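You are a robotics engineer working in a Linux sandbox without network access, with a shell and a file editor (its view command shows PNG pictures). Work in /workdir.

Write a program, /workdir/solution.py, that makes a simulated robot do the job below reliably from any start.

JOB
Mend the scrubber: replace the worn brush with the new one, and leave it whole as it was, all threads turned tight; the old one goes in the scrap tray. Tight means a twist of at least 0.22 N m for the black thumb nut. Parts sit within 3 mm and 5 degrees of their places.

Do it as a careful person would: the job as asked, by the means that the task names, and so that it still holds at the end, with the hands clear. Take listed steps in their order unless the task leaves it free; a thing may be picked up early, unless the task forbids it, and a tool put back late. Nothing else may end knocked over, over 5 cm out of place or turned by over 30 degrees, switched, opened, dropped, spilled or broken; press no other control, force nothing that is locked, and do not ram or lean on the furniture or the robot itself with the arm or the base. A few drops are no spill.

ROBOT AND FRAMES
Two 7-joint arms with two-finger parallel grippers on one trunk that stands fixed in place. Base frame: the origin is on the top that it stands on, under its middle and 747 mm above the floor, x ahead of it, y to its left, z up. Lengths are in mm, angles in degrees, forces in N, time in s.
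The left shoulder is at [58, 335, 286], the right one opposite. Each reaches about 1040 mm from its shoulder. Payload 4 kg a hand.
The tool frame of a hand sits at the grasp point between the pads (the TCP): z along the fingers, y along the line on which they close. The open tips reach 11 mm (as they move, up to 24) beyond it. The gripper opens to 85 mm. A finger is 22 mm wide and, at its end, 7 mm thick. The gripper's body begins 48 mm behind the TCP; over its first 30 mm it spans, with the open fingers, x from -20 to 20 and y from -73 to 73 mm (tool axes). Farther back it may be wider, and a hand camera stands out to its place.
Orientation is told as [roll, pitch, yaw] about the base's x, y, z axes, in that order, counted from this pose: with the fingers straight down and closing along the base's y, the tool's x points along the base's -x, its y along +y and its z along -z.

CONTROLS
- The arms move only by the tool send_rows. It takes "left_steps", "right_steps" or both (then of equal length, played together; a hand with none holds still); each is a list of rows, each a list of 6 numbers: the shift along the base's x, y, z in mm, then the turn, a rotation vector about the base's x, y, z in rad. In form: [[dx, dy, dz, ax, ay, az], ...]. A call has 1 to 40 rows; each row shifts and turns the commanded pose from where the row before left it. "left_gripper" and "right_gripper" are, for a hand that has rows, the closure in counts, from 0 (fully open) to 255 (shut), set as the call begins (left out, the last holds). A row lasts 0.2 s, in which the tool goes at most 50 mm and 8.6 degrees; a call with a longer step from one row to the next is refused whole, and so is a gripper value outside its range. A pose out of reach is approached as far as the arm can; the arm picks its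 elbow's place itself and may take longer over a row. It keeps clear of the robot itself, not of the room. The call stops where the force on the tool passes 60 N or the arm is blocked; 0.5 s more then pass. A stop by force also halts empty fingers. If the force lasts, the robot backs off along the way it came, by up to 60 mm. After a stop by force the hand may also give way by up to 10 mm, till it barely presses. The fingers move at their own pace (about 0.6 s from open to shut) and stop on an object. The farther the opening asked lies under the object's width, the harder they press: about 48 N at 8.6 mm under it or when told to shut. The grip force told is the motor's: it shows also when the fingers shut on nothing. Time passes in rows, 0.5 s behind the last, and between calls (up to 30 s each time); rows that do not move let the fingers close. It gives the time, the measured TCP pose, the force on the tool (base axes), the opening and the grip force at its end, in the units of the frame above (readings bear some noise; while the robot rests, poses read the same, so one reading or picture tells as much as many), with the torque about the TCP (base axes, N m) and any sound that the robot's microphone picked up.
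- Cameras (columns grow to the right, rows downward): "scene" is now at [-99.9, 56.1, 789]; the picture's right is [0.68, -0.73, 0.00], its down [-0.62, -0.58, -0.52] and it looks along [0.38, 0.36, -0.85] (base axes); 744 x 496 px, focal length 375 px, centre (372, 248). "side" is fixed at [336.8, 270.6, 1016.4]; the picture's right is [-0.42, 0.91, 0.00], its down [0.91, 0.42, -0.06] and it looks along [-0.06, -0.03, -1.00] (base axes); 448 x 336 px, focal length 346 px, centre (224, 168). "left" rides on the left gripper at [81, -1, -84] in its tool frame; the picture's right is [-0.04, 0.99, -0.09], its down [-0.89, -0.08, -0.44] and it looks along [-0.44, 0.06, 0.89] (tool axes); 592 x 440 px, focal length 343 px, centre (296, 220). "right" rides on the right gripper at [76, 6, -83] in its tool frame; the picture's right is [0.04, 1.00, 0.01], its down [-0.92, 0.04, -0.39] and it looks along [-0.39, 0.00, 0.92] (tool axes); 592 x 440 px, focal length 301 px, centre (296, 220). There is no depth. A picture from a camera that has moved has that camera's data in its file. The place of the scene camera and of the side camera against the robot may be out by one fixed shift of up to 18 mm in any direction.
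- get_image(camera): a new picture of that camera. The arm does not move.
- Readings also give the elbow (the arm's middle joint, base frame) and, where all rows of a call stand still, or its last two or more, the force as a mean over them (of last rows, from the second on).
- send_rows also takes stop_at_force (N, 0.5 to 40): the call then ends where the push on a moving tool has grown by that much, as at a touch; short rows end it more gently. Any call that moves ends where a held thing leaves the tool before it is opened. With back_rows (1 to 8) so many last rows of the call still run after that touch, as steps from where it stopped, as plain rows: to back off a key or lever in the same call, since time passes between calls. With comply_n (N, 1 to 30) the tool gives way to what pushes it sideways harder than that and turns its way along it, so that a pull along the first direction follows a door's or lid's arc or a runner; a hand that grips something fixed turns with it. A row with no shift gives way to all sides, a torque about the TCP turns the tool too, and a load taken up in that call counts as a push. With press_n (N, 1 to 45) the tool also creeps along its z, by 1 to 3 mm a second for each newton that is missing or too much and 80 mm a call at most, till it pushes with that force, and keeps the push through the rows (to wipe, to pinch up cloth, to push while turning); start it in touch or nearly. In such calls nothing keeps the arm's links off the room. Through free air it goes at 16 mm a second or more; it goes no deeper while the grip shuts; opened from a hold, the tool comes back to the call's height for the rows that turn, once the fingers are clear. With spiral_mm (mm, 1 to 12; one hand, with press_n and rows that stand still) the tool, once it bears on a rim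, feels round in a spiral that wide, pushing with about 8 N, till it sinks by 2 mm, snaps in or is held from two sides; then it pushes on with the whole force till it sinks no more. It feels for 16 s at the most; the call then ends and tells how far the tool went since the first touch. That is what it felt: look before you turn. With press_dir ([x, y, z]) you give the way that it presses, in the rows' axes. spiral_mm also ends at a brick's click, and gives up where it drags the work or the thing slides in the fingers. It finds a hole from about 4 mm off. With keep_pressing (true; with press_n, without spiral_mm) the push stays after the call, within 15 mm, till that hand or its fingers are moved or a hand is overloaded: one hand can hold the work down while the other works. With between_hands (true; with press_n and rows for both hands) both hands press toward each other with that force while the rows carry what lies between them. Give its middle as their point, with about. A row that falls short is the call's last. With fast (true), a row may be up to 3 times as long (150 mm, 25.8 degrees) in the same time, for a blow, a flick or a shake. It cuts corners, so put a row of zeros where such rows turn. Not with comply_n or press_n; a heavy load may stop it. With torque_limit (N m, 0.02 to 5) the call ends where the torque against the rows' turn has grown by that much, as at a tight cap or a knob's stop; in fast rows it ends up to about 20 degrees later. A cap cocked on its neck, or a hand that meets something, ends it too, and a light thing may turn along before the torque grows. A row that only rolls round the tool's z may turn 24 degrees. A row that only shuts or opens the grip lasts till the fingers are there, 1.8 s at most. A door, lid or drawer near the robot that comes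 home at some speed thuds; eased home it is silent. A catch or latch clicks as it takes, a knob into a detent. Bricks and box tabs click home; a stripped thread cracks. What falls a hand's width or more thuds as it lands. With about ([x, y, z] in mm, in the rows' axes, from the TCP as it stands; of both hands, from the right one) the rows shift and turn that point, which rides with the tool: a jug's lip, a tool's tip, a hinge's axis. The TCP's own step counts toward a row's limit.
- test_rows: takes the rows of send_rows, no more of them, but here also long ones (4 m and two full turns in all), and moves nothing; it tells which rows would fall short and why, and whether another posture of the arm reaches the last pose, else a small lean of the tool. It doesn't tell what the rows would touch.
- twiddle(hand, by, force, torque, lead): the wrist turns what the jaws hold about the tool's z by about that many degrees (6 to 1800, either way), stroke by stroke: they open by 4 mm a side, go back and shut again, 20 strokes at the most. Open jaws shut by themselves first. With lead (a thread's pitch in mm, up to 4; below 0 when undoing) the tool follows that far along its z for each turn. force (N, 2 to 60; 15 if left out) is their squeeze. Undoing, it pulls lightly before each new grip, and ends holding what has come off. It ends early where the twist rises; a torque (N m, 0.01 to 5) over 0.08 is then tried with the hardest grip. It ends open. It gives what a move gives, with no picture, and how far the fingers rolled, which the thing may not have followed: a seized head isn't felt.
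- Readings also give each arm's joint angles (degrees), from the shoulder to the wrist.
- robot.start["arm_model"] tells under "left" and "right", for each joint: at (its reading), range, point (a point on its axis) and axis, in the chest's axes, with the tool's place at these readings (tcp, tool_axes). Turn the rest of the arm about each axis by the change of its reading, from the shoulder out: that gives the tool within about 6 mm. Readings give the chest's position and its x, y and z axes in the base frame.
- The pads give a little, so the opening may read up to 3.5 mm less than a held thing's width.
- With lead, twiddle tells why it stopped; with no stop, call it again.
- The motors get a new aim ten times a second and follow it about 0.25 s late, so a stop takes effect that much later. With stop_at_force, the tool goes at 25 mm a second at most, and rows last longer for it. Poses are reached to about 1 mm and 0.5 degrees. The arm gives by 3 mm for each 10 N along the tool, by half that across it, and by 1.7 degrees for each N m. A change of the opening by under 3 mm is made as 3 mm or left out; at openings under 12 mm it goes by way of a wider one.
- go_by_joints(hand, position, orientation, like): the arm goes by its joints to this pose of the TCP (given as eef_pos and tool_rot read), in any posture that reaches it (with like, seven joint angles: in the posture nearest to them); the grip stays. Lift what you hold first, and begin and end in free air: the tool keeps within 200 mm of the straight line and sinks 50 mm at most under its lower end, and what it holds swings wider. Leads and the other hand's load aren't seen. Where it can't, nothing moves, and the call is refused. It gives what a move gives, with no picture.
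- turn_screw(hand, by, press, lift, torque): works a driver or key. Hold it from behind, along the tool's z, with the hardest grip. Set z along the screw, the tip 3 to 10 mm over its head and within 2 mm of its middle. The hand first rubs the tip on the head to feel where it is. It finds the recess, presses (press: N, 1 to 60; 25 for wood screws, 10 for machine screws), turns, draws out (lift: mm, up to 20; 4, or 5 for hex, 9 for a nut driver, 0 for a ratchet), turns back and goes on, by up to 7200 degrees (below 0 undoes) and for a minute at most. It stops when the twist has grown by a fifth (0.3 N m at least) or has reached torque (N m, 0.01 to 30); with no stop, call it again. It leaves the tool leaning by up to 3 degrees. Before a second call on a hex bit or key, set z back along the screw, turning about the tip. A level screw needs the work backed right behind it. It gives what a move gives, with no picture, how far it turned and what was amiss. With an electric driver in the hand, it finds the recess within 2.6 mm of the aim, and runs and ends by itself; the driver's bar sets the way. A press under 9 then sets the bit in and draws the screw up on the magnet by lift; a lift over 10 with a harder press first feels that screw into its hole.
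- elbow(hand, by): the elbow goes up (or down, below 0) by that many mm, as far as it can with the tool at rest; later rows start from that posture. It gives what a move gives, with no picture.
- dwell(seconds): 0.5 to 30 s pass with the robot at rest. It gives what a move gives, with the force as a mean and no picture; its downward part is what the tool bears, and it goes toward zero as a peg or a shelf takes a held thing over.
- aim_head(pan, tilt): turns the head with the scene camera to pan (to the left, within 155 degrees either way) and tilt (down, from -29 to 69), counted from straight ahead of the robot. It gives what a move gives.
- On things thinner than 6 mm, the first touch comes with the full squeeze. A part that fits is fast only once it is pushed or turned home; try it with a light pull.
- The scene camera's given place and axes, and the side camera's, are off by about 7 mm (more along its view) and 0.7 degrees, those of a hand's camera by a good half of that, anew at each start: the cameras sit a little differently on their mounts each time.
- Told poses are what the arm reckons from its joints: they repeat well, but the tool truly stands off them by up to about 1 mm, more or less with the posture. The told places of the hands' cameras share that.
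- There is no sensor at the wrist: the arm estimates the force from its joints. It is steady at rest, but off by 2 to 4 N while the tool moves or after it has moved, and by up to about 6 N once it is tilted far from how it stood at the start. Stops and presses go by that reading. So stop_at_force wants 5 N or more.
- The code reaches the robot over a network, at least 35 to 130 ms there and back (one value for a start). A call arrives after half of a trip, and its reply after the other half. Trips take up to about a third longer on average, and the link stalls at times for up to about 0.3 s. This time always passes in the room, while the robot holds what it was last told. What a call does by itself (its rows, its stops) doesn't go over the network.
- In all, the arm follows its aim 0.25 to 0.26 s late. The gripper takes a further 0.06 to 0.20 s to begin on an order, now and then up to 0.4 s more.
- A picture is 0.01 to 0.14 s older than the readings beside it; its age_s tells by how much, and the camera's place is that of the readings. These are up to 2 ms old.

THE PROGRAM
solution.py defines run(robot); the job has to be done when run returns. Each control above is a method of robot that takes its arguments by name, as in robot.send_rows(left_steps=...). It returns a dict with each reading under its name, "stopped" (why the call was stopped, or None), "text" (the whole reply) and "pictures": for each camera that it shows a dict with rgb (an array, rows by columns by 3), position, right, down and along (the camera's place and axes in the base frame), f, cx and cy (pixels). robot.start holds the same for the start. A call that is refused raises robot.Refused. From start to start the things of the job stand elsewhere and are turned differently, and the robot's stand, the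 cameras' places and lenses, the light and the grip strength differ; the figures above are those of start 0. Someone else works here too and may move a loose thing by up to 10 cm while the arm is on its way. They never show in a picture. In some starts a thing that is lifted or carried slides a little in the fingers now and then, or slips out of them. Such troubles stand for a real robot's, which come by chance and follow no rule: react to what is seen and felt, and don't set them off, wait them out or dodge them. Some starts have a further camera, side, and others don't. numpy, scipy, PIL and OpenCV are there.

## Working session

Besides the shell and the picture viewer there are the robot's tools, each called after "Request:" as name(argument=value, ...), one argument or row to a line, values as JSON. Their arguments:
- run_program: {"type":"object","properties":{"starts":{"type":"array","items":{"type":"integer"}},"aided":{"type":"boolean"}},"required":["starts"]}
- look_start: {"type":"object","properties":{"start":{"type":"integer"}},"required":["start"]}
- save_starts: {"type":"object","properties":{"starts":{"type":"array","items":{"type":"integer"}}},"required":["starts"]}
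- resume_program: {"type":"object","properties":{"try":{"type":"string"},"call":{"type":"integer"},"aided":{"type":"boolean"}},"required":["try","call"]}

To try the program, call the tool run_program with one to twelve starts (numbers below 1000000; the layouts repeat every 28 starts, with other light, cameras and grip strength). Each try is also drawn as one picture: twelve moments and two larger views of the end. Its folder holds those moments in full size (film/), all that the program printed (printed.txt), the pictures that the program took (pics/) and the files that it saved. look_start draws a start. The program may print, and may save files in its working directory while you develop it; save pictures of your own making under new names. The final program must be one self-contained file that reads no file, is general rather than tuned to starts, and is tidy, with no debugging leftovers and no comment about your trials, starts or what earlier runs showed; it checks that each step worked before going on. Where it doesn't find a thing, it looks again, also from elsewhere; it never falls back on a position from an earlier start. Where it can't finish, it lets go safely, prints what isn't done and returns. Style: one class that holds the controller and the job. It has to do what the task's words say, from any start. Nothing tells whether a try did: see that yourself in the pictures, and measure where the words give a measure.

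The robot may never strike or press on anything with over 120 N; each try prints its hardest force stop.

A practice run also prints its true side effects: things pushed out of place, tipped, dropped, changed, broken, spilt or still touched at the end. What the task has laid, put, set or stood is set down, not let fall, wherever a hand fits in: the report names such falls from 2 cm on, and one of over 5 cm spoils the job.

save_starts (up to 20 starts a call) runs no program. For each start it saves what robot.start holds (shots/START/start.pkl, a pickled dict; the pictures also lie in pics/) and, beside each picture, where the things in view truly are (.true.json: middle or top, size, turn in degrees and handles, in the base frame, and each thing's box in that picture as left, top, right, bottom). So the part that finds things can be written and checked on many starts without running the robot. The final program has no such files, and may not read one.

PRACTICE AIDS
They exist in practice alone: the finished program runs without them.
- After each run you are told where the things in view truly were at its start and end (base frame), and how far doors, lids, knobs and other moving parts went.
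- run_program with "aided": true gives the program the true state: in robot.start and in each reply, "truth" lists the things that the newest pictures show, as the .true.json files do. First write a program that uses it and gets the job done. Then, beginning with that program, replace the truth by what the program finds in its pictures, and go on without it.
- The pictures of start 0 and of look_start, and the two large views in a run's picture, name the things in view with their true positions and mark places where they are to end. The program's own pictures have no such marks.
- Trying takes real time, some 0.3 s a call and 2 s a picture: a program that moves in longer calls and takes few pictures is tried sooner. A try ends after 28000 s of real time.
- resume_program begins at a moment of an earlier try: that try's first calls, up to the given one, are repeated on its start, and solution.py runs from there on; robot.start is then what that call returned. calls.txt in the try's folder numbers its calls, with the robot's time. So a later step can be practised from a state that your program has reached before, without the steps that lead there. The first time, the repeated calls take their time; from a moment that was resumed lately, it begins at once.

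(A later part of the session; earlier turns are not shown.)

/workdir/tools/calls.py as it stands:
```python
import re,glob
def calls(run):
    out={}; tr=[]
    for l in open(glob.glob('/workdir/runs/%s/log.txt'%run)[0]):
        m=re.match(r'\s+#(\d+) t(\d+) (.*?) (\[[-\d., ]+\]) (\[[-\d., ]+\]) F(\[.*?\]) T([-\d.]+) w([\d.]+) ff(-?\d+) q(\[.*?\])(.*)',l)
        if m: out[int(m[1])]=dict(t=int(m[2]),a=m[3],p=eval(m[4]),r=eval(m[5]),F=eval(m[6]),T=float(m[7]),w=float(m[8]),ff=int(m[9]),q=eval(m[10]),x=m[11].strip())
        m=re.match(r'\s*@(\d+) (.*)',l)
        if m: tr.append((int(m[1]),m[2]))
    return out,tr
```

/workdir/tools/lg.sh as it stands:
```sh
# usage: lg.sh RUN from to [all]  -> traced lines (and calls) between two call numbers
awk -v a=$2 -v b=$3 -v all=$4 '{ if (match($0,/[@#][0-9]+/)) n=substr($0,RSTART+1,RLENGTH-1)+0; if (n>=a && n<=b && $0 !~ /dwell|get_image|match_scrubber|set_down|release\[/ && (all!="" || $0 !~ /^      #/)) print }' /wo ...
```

Request:
run_program(
  starts=[70,30,37,38,39,40,41,44,52,54,55,59],
)

```text
start 70: the program ran to its end; ended at 1808 s after 987 calls; force stops 0; side effects: none; picture: runs/016_start70/film.png
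truly, at the start (base frame, mm): scrubber base middle [567.0, -543.0, 42.0], turned -31.0 degrees; new brush middle [837.0, -681.0, 34.0], turned 63.0 degrees; clamp bar middle [489.0, -496.0, 70.0], turned -31.0 degrees; side brush middle [634.0, -585.0, 37.0], turned 149.0 degrees; clamp bar middle [645.0, -591.0, 70.0], turned 149.0 degrees; black thumb nut middle [463.0, -538.0, 84.0], turned 5.0 degrees; black thumb nut middle [515.0, -453.0, 83.0], turned -31.0 degrees; black thumb nut middle [619.0, -634.0, 83.0], turned -31.0 degrees; black thumb nut middle [671.0, -549.0, 83.0], turned -31.0 degrees; worn brush middle [494.0, -499.0, 37.0], turned -31.0 degrees; scrub scrap top [346.0, -352.0, 3.0], turned -34.0 degrees; yellow t-shirt middle [214.0, 7.0, 25.0], its own corners (two of the hem, then the upper outer ends) [[230.0, 18.0, 0.0], [163.0, 22.0, 0.0], [121.0, 24.0, 4.0], [311.0, 22.0, 0.0]], the middle of its top edge [118.0, 71.0, 0.0], 24% lying open; scrap tray middle [346.0, -352.0, 14.0], turned -34.0 degrees
truly, at the end (base frame, mm): scrubber base middle [563.0, -545.0, 42.0], turned -35.0 degrees; new brush middle [498.0, -499.0, 37.0], turned -35.0 degrees; clamp bar middle [487.0, -492.0, 70.0], turned -35.0 degrees; side brush middle [628.0, -590.0, 37.0], turned 145.0 degrees; clamp bar middle [638.0, -597.0, 70.0], turned 145.0 degrees; black thumb nut middle [459.0, -533.0, 83.0], turned 92.0 degrees; black thumb nut middle [516.0, -452.0, 83.0], turned 0.0 degrees; black thumb nut middle [610.0, -638.0, 83.0], turned -35.0 degrees; black thumb nut middle [666.0, -556.0, 83.0], turned -35.0 degrees; worn brush middle [340.0, -362.0, 30.0], turned -34.0 degrees; scrub scrap top [346.0, -352.0, 3.0], turned -34.0 degrees; scrap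 tray middle [346.0, -352.0, 14.0], turned -34.0 degrees; boot scrubber leaflet middle [772.0, -273.0, 122.0], turned -37.0 degrees; spares board middle [828.0, -708.0, 3.0], turned -36.0 degrees
Mishap: the arm did not get there (stopped in row 15 (right hand): the torque grew by the amount asked; the commanded pose is now the measured one).
Mishap: the fingers did not close on the thumb nut.
Mishap: the arm did not get there (stopped in row 14 (right hand): the torque grew by the amount asked; the commanded pose is now the measured one).
Mishap: the arm did not get there (stopped in row 18 (right hand): the torque grew by the amount asked; the commanded pose is now the measured one).
Mishap: the arm did not get there (stopped in row 18 (right hand): the torque grew by the amount asked; the commanded pose is now the measured one).
Not done: fit and tighten the second nut; check that the third nut is tight; check that the fourth nut is tight.

start 30: the program ran to its end; ended at 1191 s after 668 calls; force stops 0; side effects: none; picture: runs/016_start30/film.png
truly, at the start (base frame, mm): scrubber base middle [528.0, -471.0, 44.0], turned 6.0 degrees; new brush middle [830.0, -595.0, 35.0], turned 24.0 degrees; clamp bar middle [427.0, -481.0, 75.0], turned 6.0 degrees; side brush middle [616.0, -461.0, 39.0], turned -174.0 degrees; clamp bar middle [630.0, -460.0, 75.0], turned -174.0 degrees; black thumb nut middle [433.0, -536.0, 90.0], turned 6.0 degrees; black thumb nut middle [421.0, -426.0, 90.0], turned 6.0 degrees; black thumb nut middle [635.0, -515.0, 90.0], turned 6.0 degrees; black thumb nut middle [624.0, -405.0, 90.0], turned 6.0 degrees; worn brush middle [435.0, -480.0, 39.0], turned 6.0 degrees; scrub scrap top [310.0, -259.0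, 1.0], turned -39.0 degrees; boot scrubber leaflet middle [737.0, -164.0, 124.0], turned -24.0 degrees
truly, at the end (base frame, mm): scrubber base middle [528.0, -471.0, 44.0], turned 6.0 degrees; new brush middle [442.0, -480.0, 39.0], turned 6.0 degrees; clamp bar middle [427.0, -481.0, 75.0], turned 6.0 degrees; side brush middle [616.0, -462.0, 39.0], turned -174.0 degrees; clamp bar middle [630.0, -460.0, 75.0], turned -174.0 degrees; black thumb nut middle [433.0, -536.0, 90.0], turned 136.0 degrees; black thumb nut middle [421.0, -427.0, 90.0], turned 66.0 degrees; black thumb nut middle [635.0, -515.0, 90.0], turned -9.0 degrees; black thumb nut middle [624.0, -405.0, 90.0], turned 0.0 degrees; worn brush middle [334.0, -250.0, 32.0], turned 142.0 degrees; scrub scrap top [310.0, -259.0, 1.0], turned -39.0 degrees; spares board middle [808.0, -627.0, 1.0], turned -52.0 degrees; boot scrubber leaflet middle [737.0, -164.0, 124.0], turned -24.0 degrees; scrap tray middle [310.0, -259.0, 14.0], turned -39.0 degrees
Mishap: the arm did not get there (stopped in row 8 (right hand): the torque grew by the amount asked; the commanded pose is now the measured one).
Mishap: the arm did not get there (stopped in row 6 (right hand): the torque grew by the amount asked; the commanded pose is now the measured one).
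The scrubber is mended.

start 37: the program ran to its end; ended at 1290 s after 728 calls; force stops 0; side effects: scrub nut1 was turned back after it was tightened; picture: runs/016_start37/film.png
truly, at the start (base frame, mm): scrubber base middle [502.0, -477.0, 35.0], turned -46.0 degrees; new brush middle [767.0, -718.0, 28.0], turned -75.0 degrees; clamp bar middle [437.0, -409.0, 64.0], turned -46.0 degrees; side brush middle [559.0, -535.0, 30.0], turned 134.0 degrees; clamp bar middle [568.0, -544.0, 64.0], turned 134.0 degrees; black thumb nut middle [400.0, -445.0, 78.0], turned -134.0 degrees; black thumb nut middle [474.0, -374.0, 77.0], turned -46.0 degrees; black thumb nut middle [531.0, -580.0, 77.0], turned -46.0 degrees; black thumb nut middle [604.0, -509.0, 77.0], turned -46.0 degrees; worn brush middle [442.0, -414.0, 30.0], turned -46.0 degrees; scrub scrap top [315.0, -358.0, -5.0], turned -47.0 degrees; boot scrubber leaflet middle [743.0, -214.0, 116.0], turned -55.0 degrees; scrap tray middle [315.0, -358.0, 6.0], turned -47.0 degrees
truly, at the end (base frame, mm): scrubber base middle [502.0, -477.0, 35.0], turned -46.0 degrees; new brush middle [446.0, -418.0, 30.0], turned -46.0 degrees; clamp bar middle [438.0, -409.0, 64.0], turned -46.0 degrees; side brush middle [559.0, -535.0, 30.0], turned 134.0 degrees; clamp bar middle [568.0, -544.0, 64.0], turned 134.0 degrees; black thumb nut middle [537.0, -305.0, 0.0], turned -136.0 degrees; black thumb nut middle [473.0, -374.0, 85.0], turned -89.0 degrees; black thumb nut middle [531.0, -580.0, 77.0], turned -46.0 degrees; black thumb nut middle [604.0, -509.0, 77.0], turned -46.0 degrees; worn brush middle [316.0, -354.0, 23.0], turned 132.0 degrees; scrub scrap top [315.0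, -358.0, -5.0], turned -47.0 degrees; scrap tray middle [315.0, -358.0, 6.0], turned -47.0 degrees; boot scrubber leaflet middle [743.0, -214.0, 116.0], turned -55.0 degrees; spares board middle [719.0, -683.0, -4.0], turned -38.0 degrees
Mishap: the arm did not get there (stopped in row 4 (right hand): the torque grew by the amount asked; the commanded pose is now the measured one).
Mishap: the arm did not get there (stopped in row 11 (right hand): the torque grew by the amount asked; the commanded pose is now the measured one).
Mishap: the arm did not get there (stopped in row 10 (right hand): the torque grew by the amount asked; the commanded pose is now the measured one).
Mishap: the arm did not get there (stopped in row 18 (right hand): the torque grew by the amount asked; the commanded pose is now the measured one).
Mishap: the arm did not get there (stopped in row 18 (right hand): the torque grew by the amount asked; the commanded pose is now the measured one).
Mishap: the arm did not get there (stopped in row 17 (right hand): the torque grew by the amount asked; the commanded pose is now the measured one).
Mishap: the arm did not get there (stopped in row 3 (right hand): the torque grew by the amount asked; the commanded pose is now the measured one).
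Mishap: the arm did not get there (stopped in row 6 (right hand): the torque grew by the amount asked; the commanded pose is now the measured one).
Not done: fit and tighten the first nut; fit and tighten the second nut; check that the third nut is tight; check that the fourth nut is tight.

start 38: the program ran to its end; ended at 1297 s after 719 calls; force stops 0; side effects: none; picture: runs/016_start38/film.png
truly, at the start (base frame, mm): scrubber base middle [431.0, -566.0, 38.0], turned -48.0 degrees; new brush middle [616.0, -753.0, 30.0], turned -84.0 degrees; clamp bar middle [366.0, -494.0, 68.0], turned -48.0 degrees; side brush middle [488.0, -628.0, 33.0], turned 132.0 degrees; clamp bar middle [497.0, -637.0, 68.0], turned 132.0 degrees; black thumb nut middle [327.0, -530.0, 82.0], turned -48.0 degrees; black thumb nut middle [405.0, -459.0, 83.0], turned -11.0 degrees; black thumb nut middle [458.0, -673.0, 82.0], turned -48.0 degrees; black thumb nut middle [536.0, -602.0, 82.0], turned -48.0 degrees; worn brush middle [371.0, -499.0, 33.0], turned -48.0 degrees; scrub scrap top [276.0, -297.0, -3.0], turned -52.0 degrees; boot scrubber leaflet middle [664.0, -348.0, 122.0], turned -47.0 degrees; scrap tray middle [276.0, -297.0, 9.0], turned -52.0 degrees
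truly, at the end (base frame, mm): scrubber base middle [431.0, -566.0, 38.0], turned -48.0 degrees; new brush middle [375.0, -504.0, 33.0], turned -47.0 degrees; clamp bar middle [366.0, -495.0, 68.0], turned -47.0 degrees; side brush middle [488.0, -628.0, 33.0], turned 132.0 degrees; clamp bar middle [497.0, -637.0, 68.0], turned 132.0 degrees; black thumb nut middle [502.0, -406.0, 2.0], turned -145.0 degrees; black thumb nut middle [405.0, -459.0, 87.0], turned 144.0 degrees; black thumb nut middle [458.0, -673.0, 82.0], turned -47.0 degrees; black thumb nut middle [536.0, -602.0, 82.0], turned -47.0 degrees; worn brush middle [296.0, -297.0, 26.0], turned 140.0 degrees; scrub scrap top [276.0, -297.0, -3.0], turned -52.0 degrees; scrap tray middle [276.0, -297.0, 9.0], turned -52.0 degrees; boot scrubber leaflet middle [664.0, -348.0, 122.0], turned -47.0 degrees; spares board middle [645.0, -739.0, -3.0], turned -39.0 degrees
Mishap: the arm did not get there (stopped in row 7 (right hand): the torque grew by the amount asked; the commanded pose is now the measured one).
Mishap: the arm did not get there (stopped in row 5 (right hand): the torque grew by the amount asked; the commanded pose is now the measured one).
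Mishap: the arm did not get there (stopped in row 13 (right hand): the torque grew by the amount asked; the commanded pose is now the measured one).
Mishap: the arm did not get there (stopped in row 14 (right hand): the torque grew by the amount asked; the commanded pose is now the measured one).
Mishap: the arm did not get there (stopped in row 8 (right hand): the torque grew by the amount asked; the commanded pose is now the measured one).
Not done: fit and tighten the first nut; fit and tighten the second nut; check that the third nut is tight; check that the fourth nut is tight.

start 39: the program ran to its end; ended at 1418 s after 720 calls; force stops 0; side effects: none; picture: runs/016_start39/film.png
truly, at the start (base frame, mm): scrubber base middle [438.0, 203.0, 41.0], turned 29.0 degrees; new brush middle [761.0, 353.0, 32.0], turned -4.0 degrees; clamp bar middle [348.0, 153.0, 72.0], turned 29.0 degrees; side brush middle [517.0, 246.0, 35.0], turned -151.0 degrees; clamp bar middle [529.0, 253.0, 72.0], turned -151.0 degrees; black thumb nut middle [375.0, 104.0, 88.0], turned 75.0 degrees; black thumb nut middle [321.0, 202.0, 87.0], turned 29.0 degrees; black thumb nut middle [556.0, 204.0, 87.0], turned 29.0 degrees; black thumb nut middle [502.0, 302.0, 87.0], turned 29.0 degrees; worn brush middle [354.0, 157.0, 35.0], turned 29.0 degrees; scrub scrap top [257.0, -22.0, -4.0], turned 13.0 degrees; boot scrubber leaflet middle [322.0, 453.0, 124.0], turned 23.0 degrees; scrap tray middle [257.0, -22.0, 8.0], turned 13.0 degrees
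truly, at the end (base frame, mm): scrubber base middle [438.0, 203.0, 41.0], turned 29.0 degrees; new brush middle [361.0, 159.0, 35.0], turned 29.0 degrees; clamp bar middle [348.0, 152.0, 72.0], turned 29.0 degrees; side brush middle [516.0, 246.0, 35.0], turned -151.0 degrees; clamp bar middle [529.0, 253.0, 72.0], turned -151.0 degrees; black thumb nut middle [375.0, 104.0, 87.0], turned 78.0 degrees; black thumb nut middle [321.0, 202.0, 87.0], turned 75.0 degrees; black thumb nut middle [556.0, 204.0, 87.0], turned 12.0 degrees; black thumb nut middle [502.0, 302.0, 87.0], turned 15.0 degrees; worn brush middle [261.0, -22.0, 27.0], turned 13.0 degrees; scrub scrap top [257.0, -23.0, -4.0], turned 13.0 degrees; spares board middle [717.0, 315.0, -4.0], turned 16.0 degrees; boot scrubber leaflet middle [322.0, 453.0, 124.0], turned 23.0 degrees; scrap tray middle [257.0, -23.0, 8.0], turned 13.0 degrees
Mishap: the arm did not get there (stopped in row 13 (left hand): the torque grew by the amount asked; the commanded pose is now the measured one).
Mishap: the arm did not get there (stopped in row 12 (left hand): the torque grew by the amount asked; the commanded pose is now the measured one).
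The scrubber is mended.

start 40: the program ran to its end; ended at 2739 s after 1484 calls; force stops 0; side effects: none; picture: runs/016_start40/film.png
truly, at the start (base frame, mm): scrubber base middle [603.0, -426.0, 40.0], turned -38.0 degrees; new brush middle [857.0, -648.0, 31.0], turned -59.0 degrees; clamp bar middle [525.0, -365.0, 70.0], turned -38.0 degrees; side brush middle [671.0, -478.0, 35.0], turned 142.0 degrees; clamp bar middle [682.0, -486.0, 70.0], turned 142.0 degrees; black thumb nut middle [492.0, -407.0, 85.0], turned -96.0 degrees; black thumb nut middle [558.0, -322.0, 84.0], turned -38.0 degrees; black thumb nut middle [649.0, -529.0, 84.0], turned -38.0 degrees; black thumb nut middle [715.0, -444.0, 84.0], turned -38.0 degrees; worn brush middle [531.0, -369.0, 35.0], turned -38.0 degrees; scrub scrap top [305.0, -371.0, -3.0], turned -6.0 degrees; boot scrubber leaflet middle [806.0, -221.0, 120.0], turned -30.0 degrees; scrap tray middle [305.0, -371.0, 8.0], turned -6.0 degrees; yellow t-shirt middle [192.0, 24.0, 19.0], its own corners (two of the hem, then the upper outer ends) [[208.0, 35.0, -5.0], [141.0, 38.0, -5.0], [99.0, 39.0, -1.0], [289.0, 40.0, -6.0]], the middle of its top edge [95.0, 86.0, -5.0], 24% lying open
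truly, at the end (base frame, mm): scrubber base middle [603.0, -425.0, 40.0], turned -38.0 degrees; new brush middle [536.0, -373.0, 35.0], turned -38.0 degrees; clamp bar middle [526.0, -364.0, 70.0], turned -38.0 degrees; side brush middle [671.0, -478.0, 35.0], turned 142.0 degrees; clamp bar middle [682.0, -486.0, 70.0], turned 142.0 degrees; black thumb nut middle [492.0, -407.0, 84.0], turned 158.0 degrees; black thumb nut middle [558.0, -322.0, 84.0], turned -76.0 degrees; black thumb nut middle [648.0, -529.0, 84.0], turned -37.0 degrees; black thumb nut middle [715.0, -444.0, 84.0], turned -37.0 degrees; worn brush middle [319.0, -383.0, 27.0], turned -6.0 degrees; scrub scrap top [305.0, -371.0, -3.0], turned -6.0 degrees; scrap tray middle [305.0, -371.0, 8.0], turned -6.0 degrees; boot scrubber leaflet middle [806.0, -221.0, 120.0], turned -30.0 degrees
Mishap: the arm did not get there (stopped in row 10 (right hand): the torque grew by the amount asked; the commanded pose is now the measured one).
Mishap: the new brush slipped out of the fingers.
Mishap: the new brush does not sit in the fingers as it should.
Mishap: the arm did not get there (stopped in row 18 (right hand): the torque grew by the amount asked; the commanded pose is now the measured one).
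Mishap: the arm did not get there (stopped in row 15 (right hand): the torque grew by the amount asked; the commanded pose is now the measured one).
Mishap: the arm did not get there (stopped in row 11 (right hand): the torque grew by the amount asked; the commanded pose is now the measured one).
Mishap: the arm did not get there (stopped in row 13 (right hand): the torque grew by the amount asked; the commanded pose is now the measured one).
Mishap: the thumb nut does not sit in the fingers as it should.
Mishap: the arm did not get there (stopped in row 11 (right hand): the torque grew by the amount asked; the commanded pose is now the measured one).
Mishap: the thumb nut does not sit in the fingers as it should.
Mishap: the arm did not get there (stopped in row 14 (right hand): the torque grew by the amount asked; the commanded pose is now the measured one).
Mishap: the arm did not get there (stopped in row 13 (right hand): the torque grew by the amount asked; the commanded pose is now the measured one).
Not done: fit and tighten the second nut; check that the third nut is tight; check that the fourth nut is tight.

start 41: the program ran to its end; ended at 1235 s after 713 calls; force stops 0; side effects: none; picture: runs/016_start41/film.png
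truly, at the start (base frame, mm): scrubber base middle [550.0, -403.0, 47.0], turned 1.0 degrees; new brush middle [746.0, -641.0, 37.0], turned -78.0 degrees; clamp bar middle [449.0, -405.0, 77.0], turned 1.0 degrees; side brush middle [638.0, -401.0, 41.0], turned -179.0 degrees; clamp bar middle [652.0, -400.0, 77.0], turned -179.0 degrees; black thumb nut middle [450.0, -460.0, 94.0], turned 172.0 degrees; black thumb nut middle [447.0, -350.0, 92.0], turned 1.0 degrees; black thumb nut middle [654.0, -455.0, 92.0], turned 1.0 degrees; black thumb nut middle [651.0, -345.0, 92.0], turned 1.0 degrees; worn brush middle [456.0, -405.0, 41.0], turned 1.0 degrees; scrub scrap top [293.0, -344.0, 3.0], turned -25.0 degrees; scrap tray middle [293.0, -344.0, 16.0], turned -25.0 degrees; boot scrubber leaflet middle [739.0, -147.0, 126.0], turned -30.0 degrees
truly, at the end (base frame, mm): scrubber base middle [537.0, -402.0, 47.0], turned 4.0 degrees; new brush middle [449.0, -407.0, 41.0], turned 4.0 degrees; clamp bar middle [436.0, -408.0, 77.0], turned 4.0 degrees; side brush middle [625.0, -396.0, 41.0], turned -176.0 degrees; clamp bar middle [638.0, -395.0, 77.0], turned -176.0 degrees; black thumb nut middle [478.0, -259.0, 8.0], turned 98.0 degrees; black thumb nut middle [432.0, -353.0, 100.0], turned 96.0 degrees; black thumb nut middle [642.0, -450.0, 92.0], turned 4.0 degrees; black thumb nut middle [635.0, -340.0, 92.0], turned 4.0 degrees; worn brush middle [308.0, -351.0, 34.0], turned -25.0 degrees; scrub scrap top [293.0, -344.0, 3.0], turned -25.0 degrees; spares board middle [789.0, -628.0, 3.0], turned -39.0 degrees
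Mishap: the arm did not get there (stopped in row 18 (right hand): the torque grew by the amount asked; the commanded pose is now the measured one).
Mishap: the arm did not get there (stopped in row 9 (right hand): the torque grew by the amount asked; the commanded pose is now the measured one).
Mishap: the arm did not get there (stopped in row 18 (right hand): the torque grew by the amount asked; the commanded pose is now the measured one).
Mishap: the arm did not get there (stopped in row 4 (right hand): the torque grew by the amount asked; the commanded pose is now the measured one).
Mishap while letting go: the thumb nut slipped out of the fingers.
Mishap: the thumb nut was not found.
Mishap: the thumb nut was not found.
Mishap: the thumb nut was not found.
Not done: fit and tighten the first nut; fit and tighten the second nut; check that the third nut is tight; check that the fourth nut is tight.

start 44: the program ran to its end; ended at 1265 s after 679 calls; force stops 0; side effects: none; picture: runs/016_start44/film.png
truly, at the start (base frame, mm): scrubber base middle [421.0, 311.0, 33.0], turned 49.0 degrees; new brush middle [574.0, 560.0, 26.0], turned -29.0 degrees; clamp bar middle [360.0, 242.0, 61.0], turned 49.0 degrees; side brush middle [473.0, 370.0, 29.0], turned -131.0 degrees; clamp bar middle [481.0, 380.0, 61.0], turned -131.0 degrees; black thumb nut middle [397.0, 209.0, 76.0], turned -141.0 degrees; black thumb nut middle [323.0, 275.0, 75.0], turned -164.0 degrees; black thumb nut middle [519.0, 347.0, 74.0], turned 49.0 degrees; black thumb nut middle [444.0, 412.0, 74.0], turned 49.0 degrees; worn brush middle [365.0, 247.0, 29.0], turned 49.0 degrees; scrub scrap top [186.0, 122.0, -6.0], turned 57.0 degrees; spares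 board middle [567.0, 584.0, -6.0], turned 47.0 degrees; scrap tray middle [186.0, 122.0, 6.0], turned 57.0 degrees; boot scrubber leaflet middle [159.0, 615.0, 117.0], turned 48.0 degrees
truly, at the end (base frame, mm): scrubber base middle [420.0, 311.0, 33.0], turned 48.0 degrees; new brush middle [368.0, 252.0, 29.0], turned 48.0 degrees; clamp bar middle [360.0, 242.0, 61.0], turned 48.0 degrees; side brush middle [473.0, 370.0, 29.0], turned -132.0 degrees; clamp bar middle [481.0, 380.0, 61.0], turned -132.0 degrees; black thumb nut middle [470.0, 154.0, -1.0], turned 104.0 degrees; black thumb nut middle [322.0, 275.0, 81.0], turned -37.0 degrees; black thumb nut middle [518.0, 347.0, 74.0], turned 49.0 degrees; black thumb nut middle [444.0, 413.0, 74.0], turned 49.0 degrees; worn brush middle [187.0, 123.0, 22.0], turned 57.0 degrees; scrub scrap top [186.0, 122.0, -6.0], turned 57.0 degrees; scrap tray middle [186.0, 122.0, 6.0], turned 57.0 degrees; boot scrubber leaflet middle [159.0, 615.0, 117.0], turned 48.0 degrees; spares board middle [567.0, 584.0, -6.0], turned 47.0 degrees
Mishap: the arm did not get there (stopped in row 9 (left hand): the torque grew by the amount asked; the commanded pose is now the measured one).
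Mishap: the new brush did not go onto the studs.
Mishap: the new brush slipped out of the fingers.
Mishap: the arm did not get there (stopped in row 5 (left hand): the torque grew by the amount asked; the commanded pose is now the measured one).
Mishap: the arm did not get there (stopped in row 12 (left hand): the torque grew by the amount asked; the commanded pose is now the measured one).
Mishap: the arm did not get there (stopped in row 13 (left hand): the torque grew by the amount asked; the commanded pose is now the measured one).
Mishap: the arm did not get there (stopped in row 5 (left hand): the torque grew by the amount asked; the commanded pose is now the measured one).
Mishap: the arm did not get there (stopped in row 9 (left hand): the torque grew by the amount asked; the commanded pose is now the measured one).
Not done: fit and tighten the first nut; fit and tighten the second nut; check that the third nut is tight; check that the fourth nut is tight.

start 52: the program ran to its end; ended at 600 s after 329 calls; force stops 0; side effects: the hand isn't clear of scrub bar left; picture: runs/016_start52/film.png
truly, at the start (base frame, mm): scrubber base middle [525.0, 483.0, 41.0], turned 48.0 degrees; new brush middle [676.0, 701.0, 32.0], turned -64.0 degrees; clamp bar middle [460.0, 411.0, 71.0], turned 48.0 degrees; side brush middle [582.0, 546.0, 36.0], turned -132.0 degrees; clamp bar middle [591.0, 556.0, 70.0], turned -132.0 degrees; black thumb nut middle [500.0, 375.0, 86.0], turned 54.0 degrees; black thumb nut middle [421.0, 446.0, 85.0], turned -104.0 degrees; black thumb nut middle [630.0, 521.0, 85.0], turned 48.0 degrees; black thumb nut middle [551.0, 592.0, 85.0], turned 48.0 degrees; worn brush middle [465.0, 416.0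, 36.0], turned 48.0 degrees; scrub scrap top [323.0, 274.0, -1.0], turned 32.0 degrees; scrap tray middle [323.0, 274.0, 10.0], turned 32.0 degrees; boot scrubber leaflet middle [317.0, 753.0, 119.0], turned 47.0 degrees
truly, at the end (base frame, mm): scrubber base middle [525.0, 483.0, 41.0], turned 48.0 degrees; new brush middle [676.0, 701.0, 32.0], turned -64.0 degrees; clamp bar middle [461.0, 411.0, 71.0], turned 48.0 degrees; side brush middle [582.0, 546.0, 36.0], turned -132.0 degrees; clamp bar middle [590.0, 556.0, 70.0], turned -132.0 degrees; black thumb nut middle [351.0, 506.0, 4.0], turned 95.0 degrees; black thumb nut middle [468.0, 300.0, 4.0], turned -95.0 degrees; black thumb nut middle [630.0, 521.0, 85.0], turned 48.0 degrees; black thumb nut middle [551.0, 592.0, 85.0], turned 48.0 degrees; worn brush middle [464.0, 415.0, 36.0], turned 48.0 degrees; scrub scrap top [323.0, 274.0, -1.0], turned 32.0 degrees; scrap tray middle [323.0, 274.0, 10.0], turned 32.0 degrees; boot scrubber leaflet middle [317.0, 753.0, 119.0], turned 47.0 degrees; spares board middle [679.0, 714.0, -1.0], turned 44.0 degrees
Mishap: the clamp bar slipped out of the fingers.
Mishap: the fingers met something at the clamp bar.
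Mishap: the fingers met something at the clamp bar.
Mishap: the fingers met something at the clamp bar.
Mishap: the fingers met something at the clamp bar.
Not done: take off the clamp bar; put the worn brush in the tray; fit the new brush; fit the clamp bar; fit and tighten the first nut; fit and tighten the second nut; check that the third nut is tight; check that the fourth nut is tight.

start 54: the program ran to its end; ended at 1520 s after 839 calls; force stops 6, the hardest at 94 N; side effects: scrub scrap was pushed out of place; scrub nut1 is still touched; picture: runs/016_start54/film.png
truly, at the start (base frame, mm): scrubber base middle [397.0, 335.0, 35.0], turned 89.0 degrees; new brush middle [543.0, 604.0, 27.0], turned -29.0 degrees; clamp bar middle [396.0, 245.0, 62.0], turned 89.0 degrees; side brush middle [398.0, 412.0, 30.0], turned -91.0 degrees; clamp bar middle [398.0, 424.0, 62.0], turned -91.0 degrees; black thumb nut middle [445.0, 245.0, 75.0], turned 89.0 degrees; black thumb nut middle [348.0, 246.0, 77.0], turned 4.0 degrees; black thumb nut middle [446.0, 424.0, 75.0], turned 89.0 degrees; black thumb nut middle [349.0, 425.0, 75.0], turned 89.0 degrees; worn brush middle [396.0, 252.0, 30.0], turned 89.0 degrees; scrub scrap top [203.0, 156.0, -4.0], turned 65.0 degrees; spares board middle [557.0, 610.0, -4.0], turned 54.0 degrees; scrap tray middle [203.0, 156.0, 8.0], turned 65.0 degrees; boot scrubber leaflet middle [100.0, 624.0, 117.0], turned 58.0 degrees
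truly, at the end (base frame, mm): scrubber base middle [283.0, 26.0, 49.0], turned 57.0 degrees; new brush middle [240.0, -39.0, 44.0], turned 57.0 degrees; clamp bar middle [239.0, -53.0, 75.0], turned 57.0 degrees; side brush middle [324.0, 92.0, 45.0], turned -123.0 degrees; clamp bar middle [336.0, 98.0, 75.0], turned -123.0 degrees; black thumb nut middle [617.0, 404.0, 1.0], turned -98.0 degrees; black thumb nut middle [202.0, -28.0, 104.0], turned -77.0 degrees; black thumb nut middle [378.0, 71.0, 78.0], turned 57.0 degrees; black thumb nut middle [299.0, 122.0, 98.0], turned 57.0 degrees; worn brush middle [84.0, 105.0, 23.0], turned 5.0 degrees; scrub scrap top [102.0, 114.0, -4.0], turned 30.0 degrees; scrap tray middle [102.0, 114.0, 8.0], turned 30.0 degrees; yellow t-shirt middle [-175.0, -2.0, 18.0], its own corners (two of the hem, then the upper outer ends) [[-185.0, 14.0, -6.0], [-190.0, -53.0, -6.0], [-193.0, -95.0, -2.0], [-187.0, 95.0, -6.0]], the middle of its top edge [-240.0, -97.0, -6.0], 24% lying open
Mishap: the new brush did not go onto the studs.
Mishap: the clamp bar slipped out of the fingers.
Mishap: the arm did not get there (stopped in row 18 (left hand): the torque grew by the amount asked; the commanded pose is now the measured one).
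Mishap: the fingers did not close on the thumb nut.
Mishap: the arm did not get there (stopped in row 4 (left hand): the torque grew by the amount asked; the commanded pose is now the measured one).
Mishap while letting go: the arm did not get there (stopped in row 5 (left hand): the force on the tool passed its limit at 69 N (the readings are from after the stop); the commanded pose is now the measured one).
Mishap while letting go: the arm did not get there (stopped in row 4 (left hand): the force on the tool passed its limit at 72 N (the readings are from after the stop); the commanded pose is now the measured one).
Mishap: the scrubber was not found again.
Mishap while letting go: the arm did not get there (stopped in row 4 (left hand): the force on the tool passed its limit at 94 N (the readings are from after the stop); the commanded pose is now the measured one).
Mishap while letting go: the arm did not get there (stopped in row 4 (left hand): the force on the tool passed its limit at 72 N (the readings are from after the stop); the commanded pose is now the measured one).
Mishap: the scrubber was not found again.
Mishap while letting go: the arm did not get there (stopped in row 4 (left hand): the force on the tool passed its limit at 71 N (the readings are from after the stop); the commanded pose is now the measured one).
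Mishap while letting go: the arm did not get there (stopped in row 4 (left hand): the force on the tool passed its limit at 73 N (the readings are from after the stop); the commanded pose is now the measured one).
Not done: fit and tighten the first nut; fit and tighten the second nut; check that the third nut is tight; check that the fourth nut is tight.

start 55: the program ran to its end; ended at 2022 s after 1131 calls; force stops 0; side effects: none; picture: runs/016_start55/film.png
truly, at the start (base frame, mm): scrubber base middle [598.0, -548.0, 39.0], turned -17.0 degrees; new brush middle [813.0, -683.0, 32.0], turned -99.0 degrees; clamp bar middle [513.0, -521.0, 66.0], turned -17.0 degrees; side brush middle [672.0, -571.0, 35.0], turned 163.0 degrees; clamp bar middle [684.0, -575.0, 66.0], turned 163.0 degrees; black thumb nut middle [499.0, -567.0, 79.0], turned -17.0 degrees; black thumb nut middle [528.0, -475.0, 81.0], turned 116.0 degrees; black thumb nut middle [669.0, -621.0, 79.0], turned -17.0 degrees; black thumb nut middle [698.0, -529.0, 79.0], turned -17.0 degrees; worn brush middle [519.0, -523.0, 35.0], turned -17.0 degrees; scrub scrap top [376.0, -365.0, 1.0], turned -15.0 degrees; scrap tray middle [376.0, -365.0, 14.0], turned -15.0 degrees; yellow t-shirt middle [187.0, 22.0, 23.0], its own corners (two of the hem, then the upper outer ends) [[203.0, 33.0, -1.0], [135.0, 34.0, -1.0], [93.0, 34.0, 3.0], [283.0, 41.0, -2.0]], the middle of its top edge [88.0, 81.0, -1.0], 24% lying open
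truly, at the end (base frame, mm): scrubber base middle [598.0, -548.0, 39.0], turned -18.0 degrees; new brush middle [524.0, -525.0, 35.0], turned -17.0 degrees; clamp bar middle [512.0, -521.0, 66.0], turned -18.0 degrees; side brush middle [672.0, -571.0, 35.0], turned 162.0 degrees; clamp bar middle [683.0, -575.0, 66.0], turned 162.0 degrees; black thumb nut middle [498.0, -567.0, 79.0], turned -149.0 degrees; black thumb nut middle [527.0, -474.0, 79.0], turned -26.0 degrees; black thumb nut middle [668.0, -621.0, 79.0], turned -17.0 degrees; black thumb nut middle [698.0, -529.0, 79.0], turned -17.0 degrees; worn brush middle [379.0, -357.0, 28.0], turned -16.0 degrees; scrub scrap top [376.0, -365.0, 1.0], turned -15.0 degrees; scrap tray middle [376.0, -365.0, 14.0], turned -15.0 degrees; spares board middle [865.0, -656.0, 1.0], turned -42.0 degrees
Mishap: the arm did not get there (stopped in row 4 (right hand): the torque grew by the amount asked; the commanded pose is now the measured one).
Mishap: the arm did not get there (stopped in row 9 (right hand): the torque grew by the amount asked; the commanded pose is now the measured one).
Mishap: the arm did not get there (stopped in row 6 (right hand): the torque grew by the amount asked; the commanded pose is now the measured one).
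Mishap: the arm did not get there (stopped in row 6 (right hand): the torque grew by the amount asked; the commanded pose is now the measured one).
Mishap: the arm did not get there (stopped in row 5 (right hand): the torque grew by the amount asked; the commanded pose is now the measured one).
Mishap: the arm did not get there (stopped in row 5 (right hand): the torque grew by the amount asked; the commanded pose is now the measured one).
Not done: fit and tighten the second nut; check that the third nut is tight; check that the fourth nut is tight.

start 59: the program ran to its end; ended at 2676 s after 1339 calls; force stops 0; side effects: none; picture: runs/016_start59/film.png
truly, at the start (base frame, mm): scrubber base middle [413.0, -566.0, 48.0], turned -16.0 degrees; new brush middle [672.0, -774.0, 39.0], turned -21.0 degrees; clamp bar middle [313.0, -537.0, 79.0], turned -16.0 degrees; side brush middle [499.0, -590.0, 42.0], turned 164.0 degrees; clamp bar middle [512.0, -594.0, 79.0], turned 164.0 degrees; black thumb nut middle [297.0, -591.0, 95.0], turned 89.0 degrees; black thumb nut middle [328.0, -483.0, 97.0], turned -81.0 degrees; black thumb nut middle [497.0, -648.0, 94.0], turned -16.0 degrees; black thumb nut middle [528.0, -540.0, 94.0], turned -16.0 degrees; worn brush middle [320.0, -539.0, 43.0], turned -16.0 degrees; scrub scrap top [227.0, -388.0, 3.0], turned -49.0 degrees; scrap tray middle [227.0, -388.0, 15.0], turned -49.0 degrees; boot scrubber leaflet middle [655.0, -337.0, 128.0], turned -43.0 degrees
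truly, at the end (base frame, mm): scrubber base middle [413.0, -565.0, 48.0], turned -16.0 degrees; new brush middle [327.0, -541.0, 42.0], turned -16.0 degrees; clamp bar middle [313.0, -537.0, 79.0], turned -16.0 degrees; side brush middle [499.0, -590.0, 42.0], turned 164.0 degrees; clamp bar middle [512.0, -594.0, 79.0], turned 164.0 degrees; black thumb nut middle [297.0, -591.0, 94.0], turned 143.0 degrees; black thumb nut middle [328.0, -483.0, 94.0], turned 167.0 degrees; black thumb nut middle [497.0, -648.0, 94.0], turned -29.0 degrees; black thumb nut middle [528.0, -540.0, 94.0], turned -30.0 degrees; worn brush middle [244.0, -393.0, 35.0], turned 119.0 degrees; scrub scrap top [227.0, -388.0, 3.0], turned -49.0 degrees; spares board middle [635.0, -783.0, 3.0], turned -42.0 degrees; boot scrubber leaflet middle [655.0, -337.0, 128.0], turned -43.0 degrees; scrap tray middle [227.0, -388.0, 15.0], turned -49.0 degrees
Mishap: the fingers met something at the clamp bar.
Mishap: the arm did not get there (stopped in row 3 (right hand): the torque grew by the amount asked; the commanded pose is now the measured one).
Mishap: the arm did not get there (stopped in row 10 (right hand): the torque grew by the amount asked; the commanded pose is now the measured one).
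Mishap: the arm did not get there (stopped in row 18 (right hand): the torque grew by the amount asked; the commanded pose is now the measured one).
Mishap: the arm did not get there (stopped in row 8 (right hand): the torque grew by the amount asked; the commanded pose is now the measured one).
The scrubber is mended.
```

```bash
cd /workdir
python3 - <<'E'
import sys; sys.path.insert(0,'tools')
from calls import calls
import numpy as np
for s in (70,30,37,38,39,40,41,44,52,54,55,59):
    C,tr=calls('016_start%d'%s)
    S=[k for k in C if C[k]['a'].startswith('[0.36')]
    st=[k for k in S if 'torque' in C[k]['x']]
    ff=[C[k-1]['ff'] for k in S]
    print(s,len(S),'ff',min(ff),int(np.median(ff)),max(ff),'stops',' '.join('%d:z%.0f:%.2f'%(k,C[k]['p'][2]-min(C[j]['p'][2] for j in S),C[k]['T']-C[k+1]['T']) for k in st))
E
for s in 70 54; do n=$(grep -m1 "did not close" runs/016_start$s/log.txt | sed -E 's/@([0-9]+).*/\1/'); W=120 sh tools/lg.sh 016_start$s $((n-3)) $n 1; done
```

```text
70 78 ff 15 16 24 stops 582:z1:-0.31 807:z1:-0.29 822:z2:-0.04 985:z1:-0.43
30 51 ff 16 20 21 stops 110:z3:0.04 225:z6:-0.01
37 56 ff 17 18 21 stops 106:z1:-0.01 126:z3:0.02 160:z5:-0.01 461:z6:0.01 624:z0:-0.29 652:z3:0.01 675:z4:-0.05 726:z8:0.01
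38 59 ff 15 16 23 stops 432:z0:-0.29 467:z4:0.03 597:z0:-0.15 616:z2:0.03 717:z6:-0.02
39 59 ff 17 17 20 stops 166:z3:0.01 499:z1:-0.08
40 130 ff 6 18 19 stops 97:z3:0.02 514:z2:-0.01 666:z2:-0.32 787:z6:-0.04 917:z1:-0.23 1176:z6:0.00 1334:z1:-0.33 1482:z2:-0.24
41 25 ff 8 17 26 stops 114:z1:0.02 219:z5:0.01 423:z6:-0.02 488:z6:0.26
44 47 ff 16 16 17 stops 103:z1:0.03 476:z7:-0.04 594:z0:-0.07 609:z1:0.00 640:z3:-0.03 677:z6:0.02
52 19 ff 13 15 25 stops 
54 59 ff 17 18 20 stops 492:z0:-0.17 782:z7:0.00
55 102 ff 17 18 18 stops 451:z1:0.06 673:z6:-0.03 797:z2:-0.19 957:z1:-0.13 984:z2:0.02 1129:z1:-0.28
59 135 ff 6 16 25 stops 557:z1:-0.01 737:z1:-0.18 910:z1:-0.03 1047:z10:-0.02
@670 see_part[nut<583.4 -382.6 16.2 y19.8>,8] -> True nut<583.5 -382.3 16.2 y19.8>
#671 t1229 [127,3] [583.4,-382.2,46.7] [-0.2,0.0,-160.4] F[-1.3,-0.9,1.8] T-0.06 w43.2 ff0 q[-6,46,0,89,-1,45,26] 
#672 t1231 [6.0,6] [582.9,-382.5,28.9] [-0.2,0.0,-160.4] F[-1.3,-0.4,1.8] T0.08 w42.9 ff0 q[-6,48,0,89,-1,43,26] 
#673 t1232 [255,1] [582.9,-382.6,29.1] [-0.2,0.0,-160.4] F[-1.2,-0.4,1.8] T0.07 w0.0 ff43 q[-6,48,0,89,-1,43,26] 
@673 Mishap: the fingers did not close on the nut.
#659 t1230 [0.36,18] [347.6,246.6,94.6] [-0.2,-0.1,63.9] F[-1.2,3.4,2.1] T0.24 w27.7 ff17 q[-10,25,-34,130,26,32,72] 
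#660 t1231 [129,1] [348.1,244.8,94.6] [-0.2,-0.1,63.8] F[-1.1,0.4,2.1] T0.12 w41.4 ff0 q[-10,25,-34,130,26,32,72] 
#661 t1234 [11] [349.4,246.1,96.0] [0.1,-0.1,174.0] F[1.7,1.8,2.6] T-0.03 w42.2 ff1 q[13,21,-3,130,2,29,-12] 
#662 t1235 [255,1] [348.0,245.6,96.0] [-0.2,0.1,173.6] F[0.2,-0.4,3.3] T-0.06 w0.0 ff55 q[14,20,-3,130,3,29,-12] 
@662 Mishap: the fingers did not close on the nut.
```

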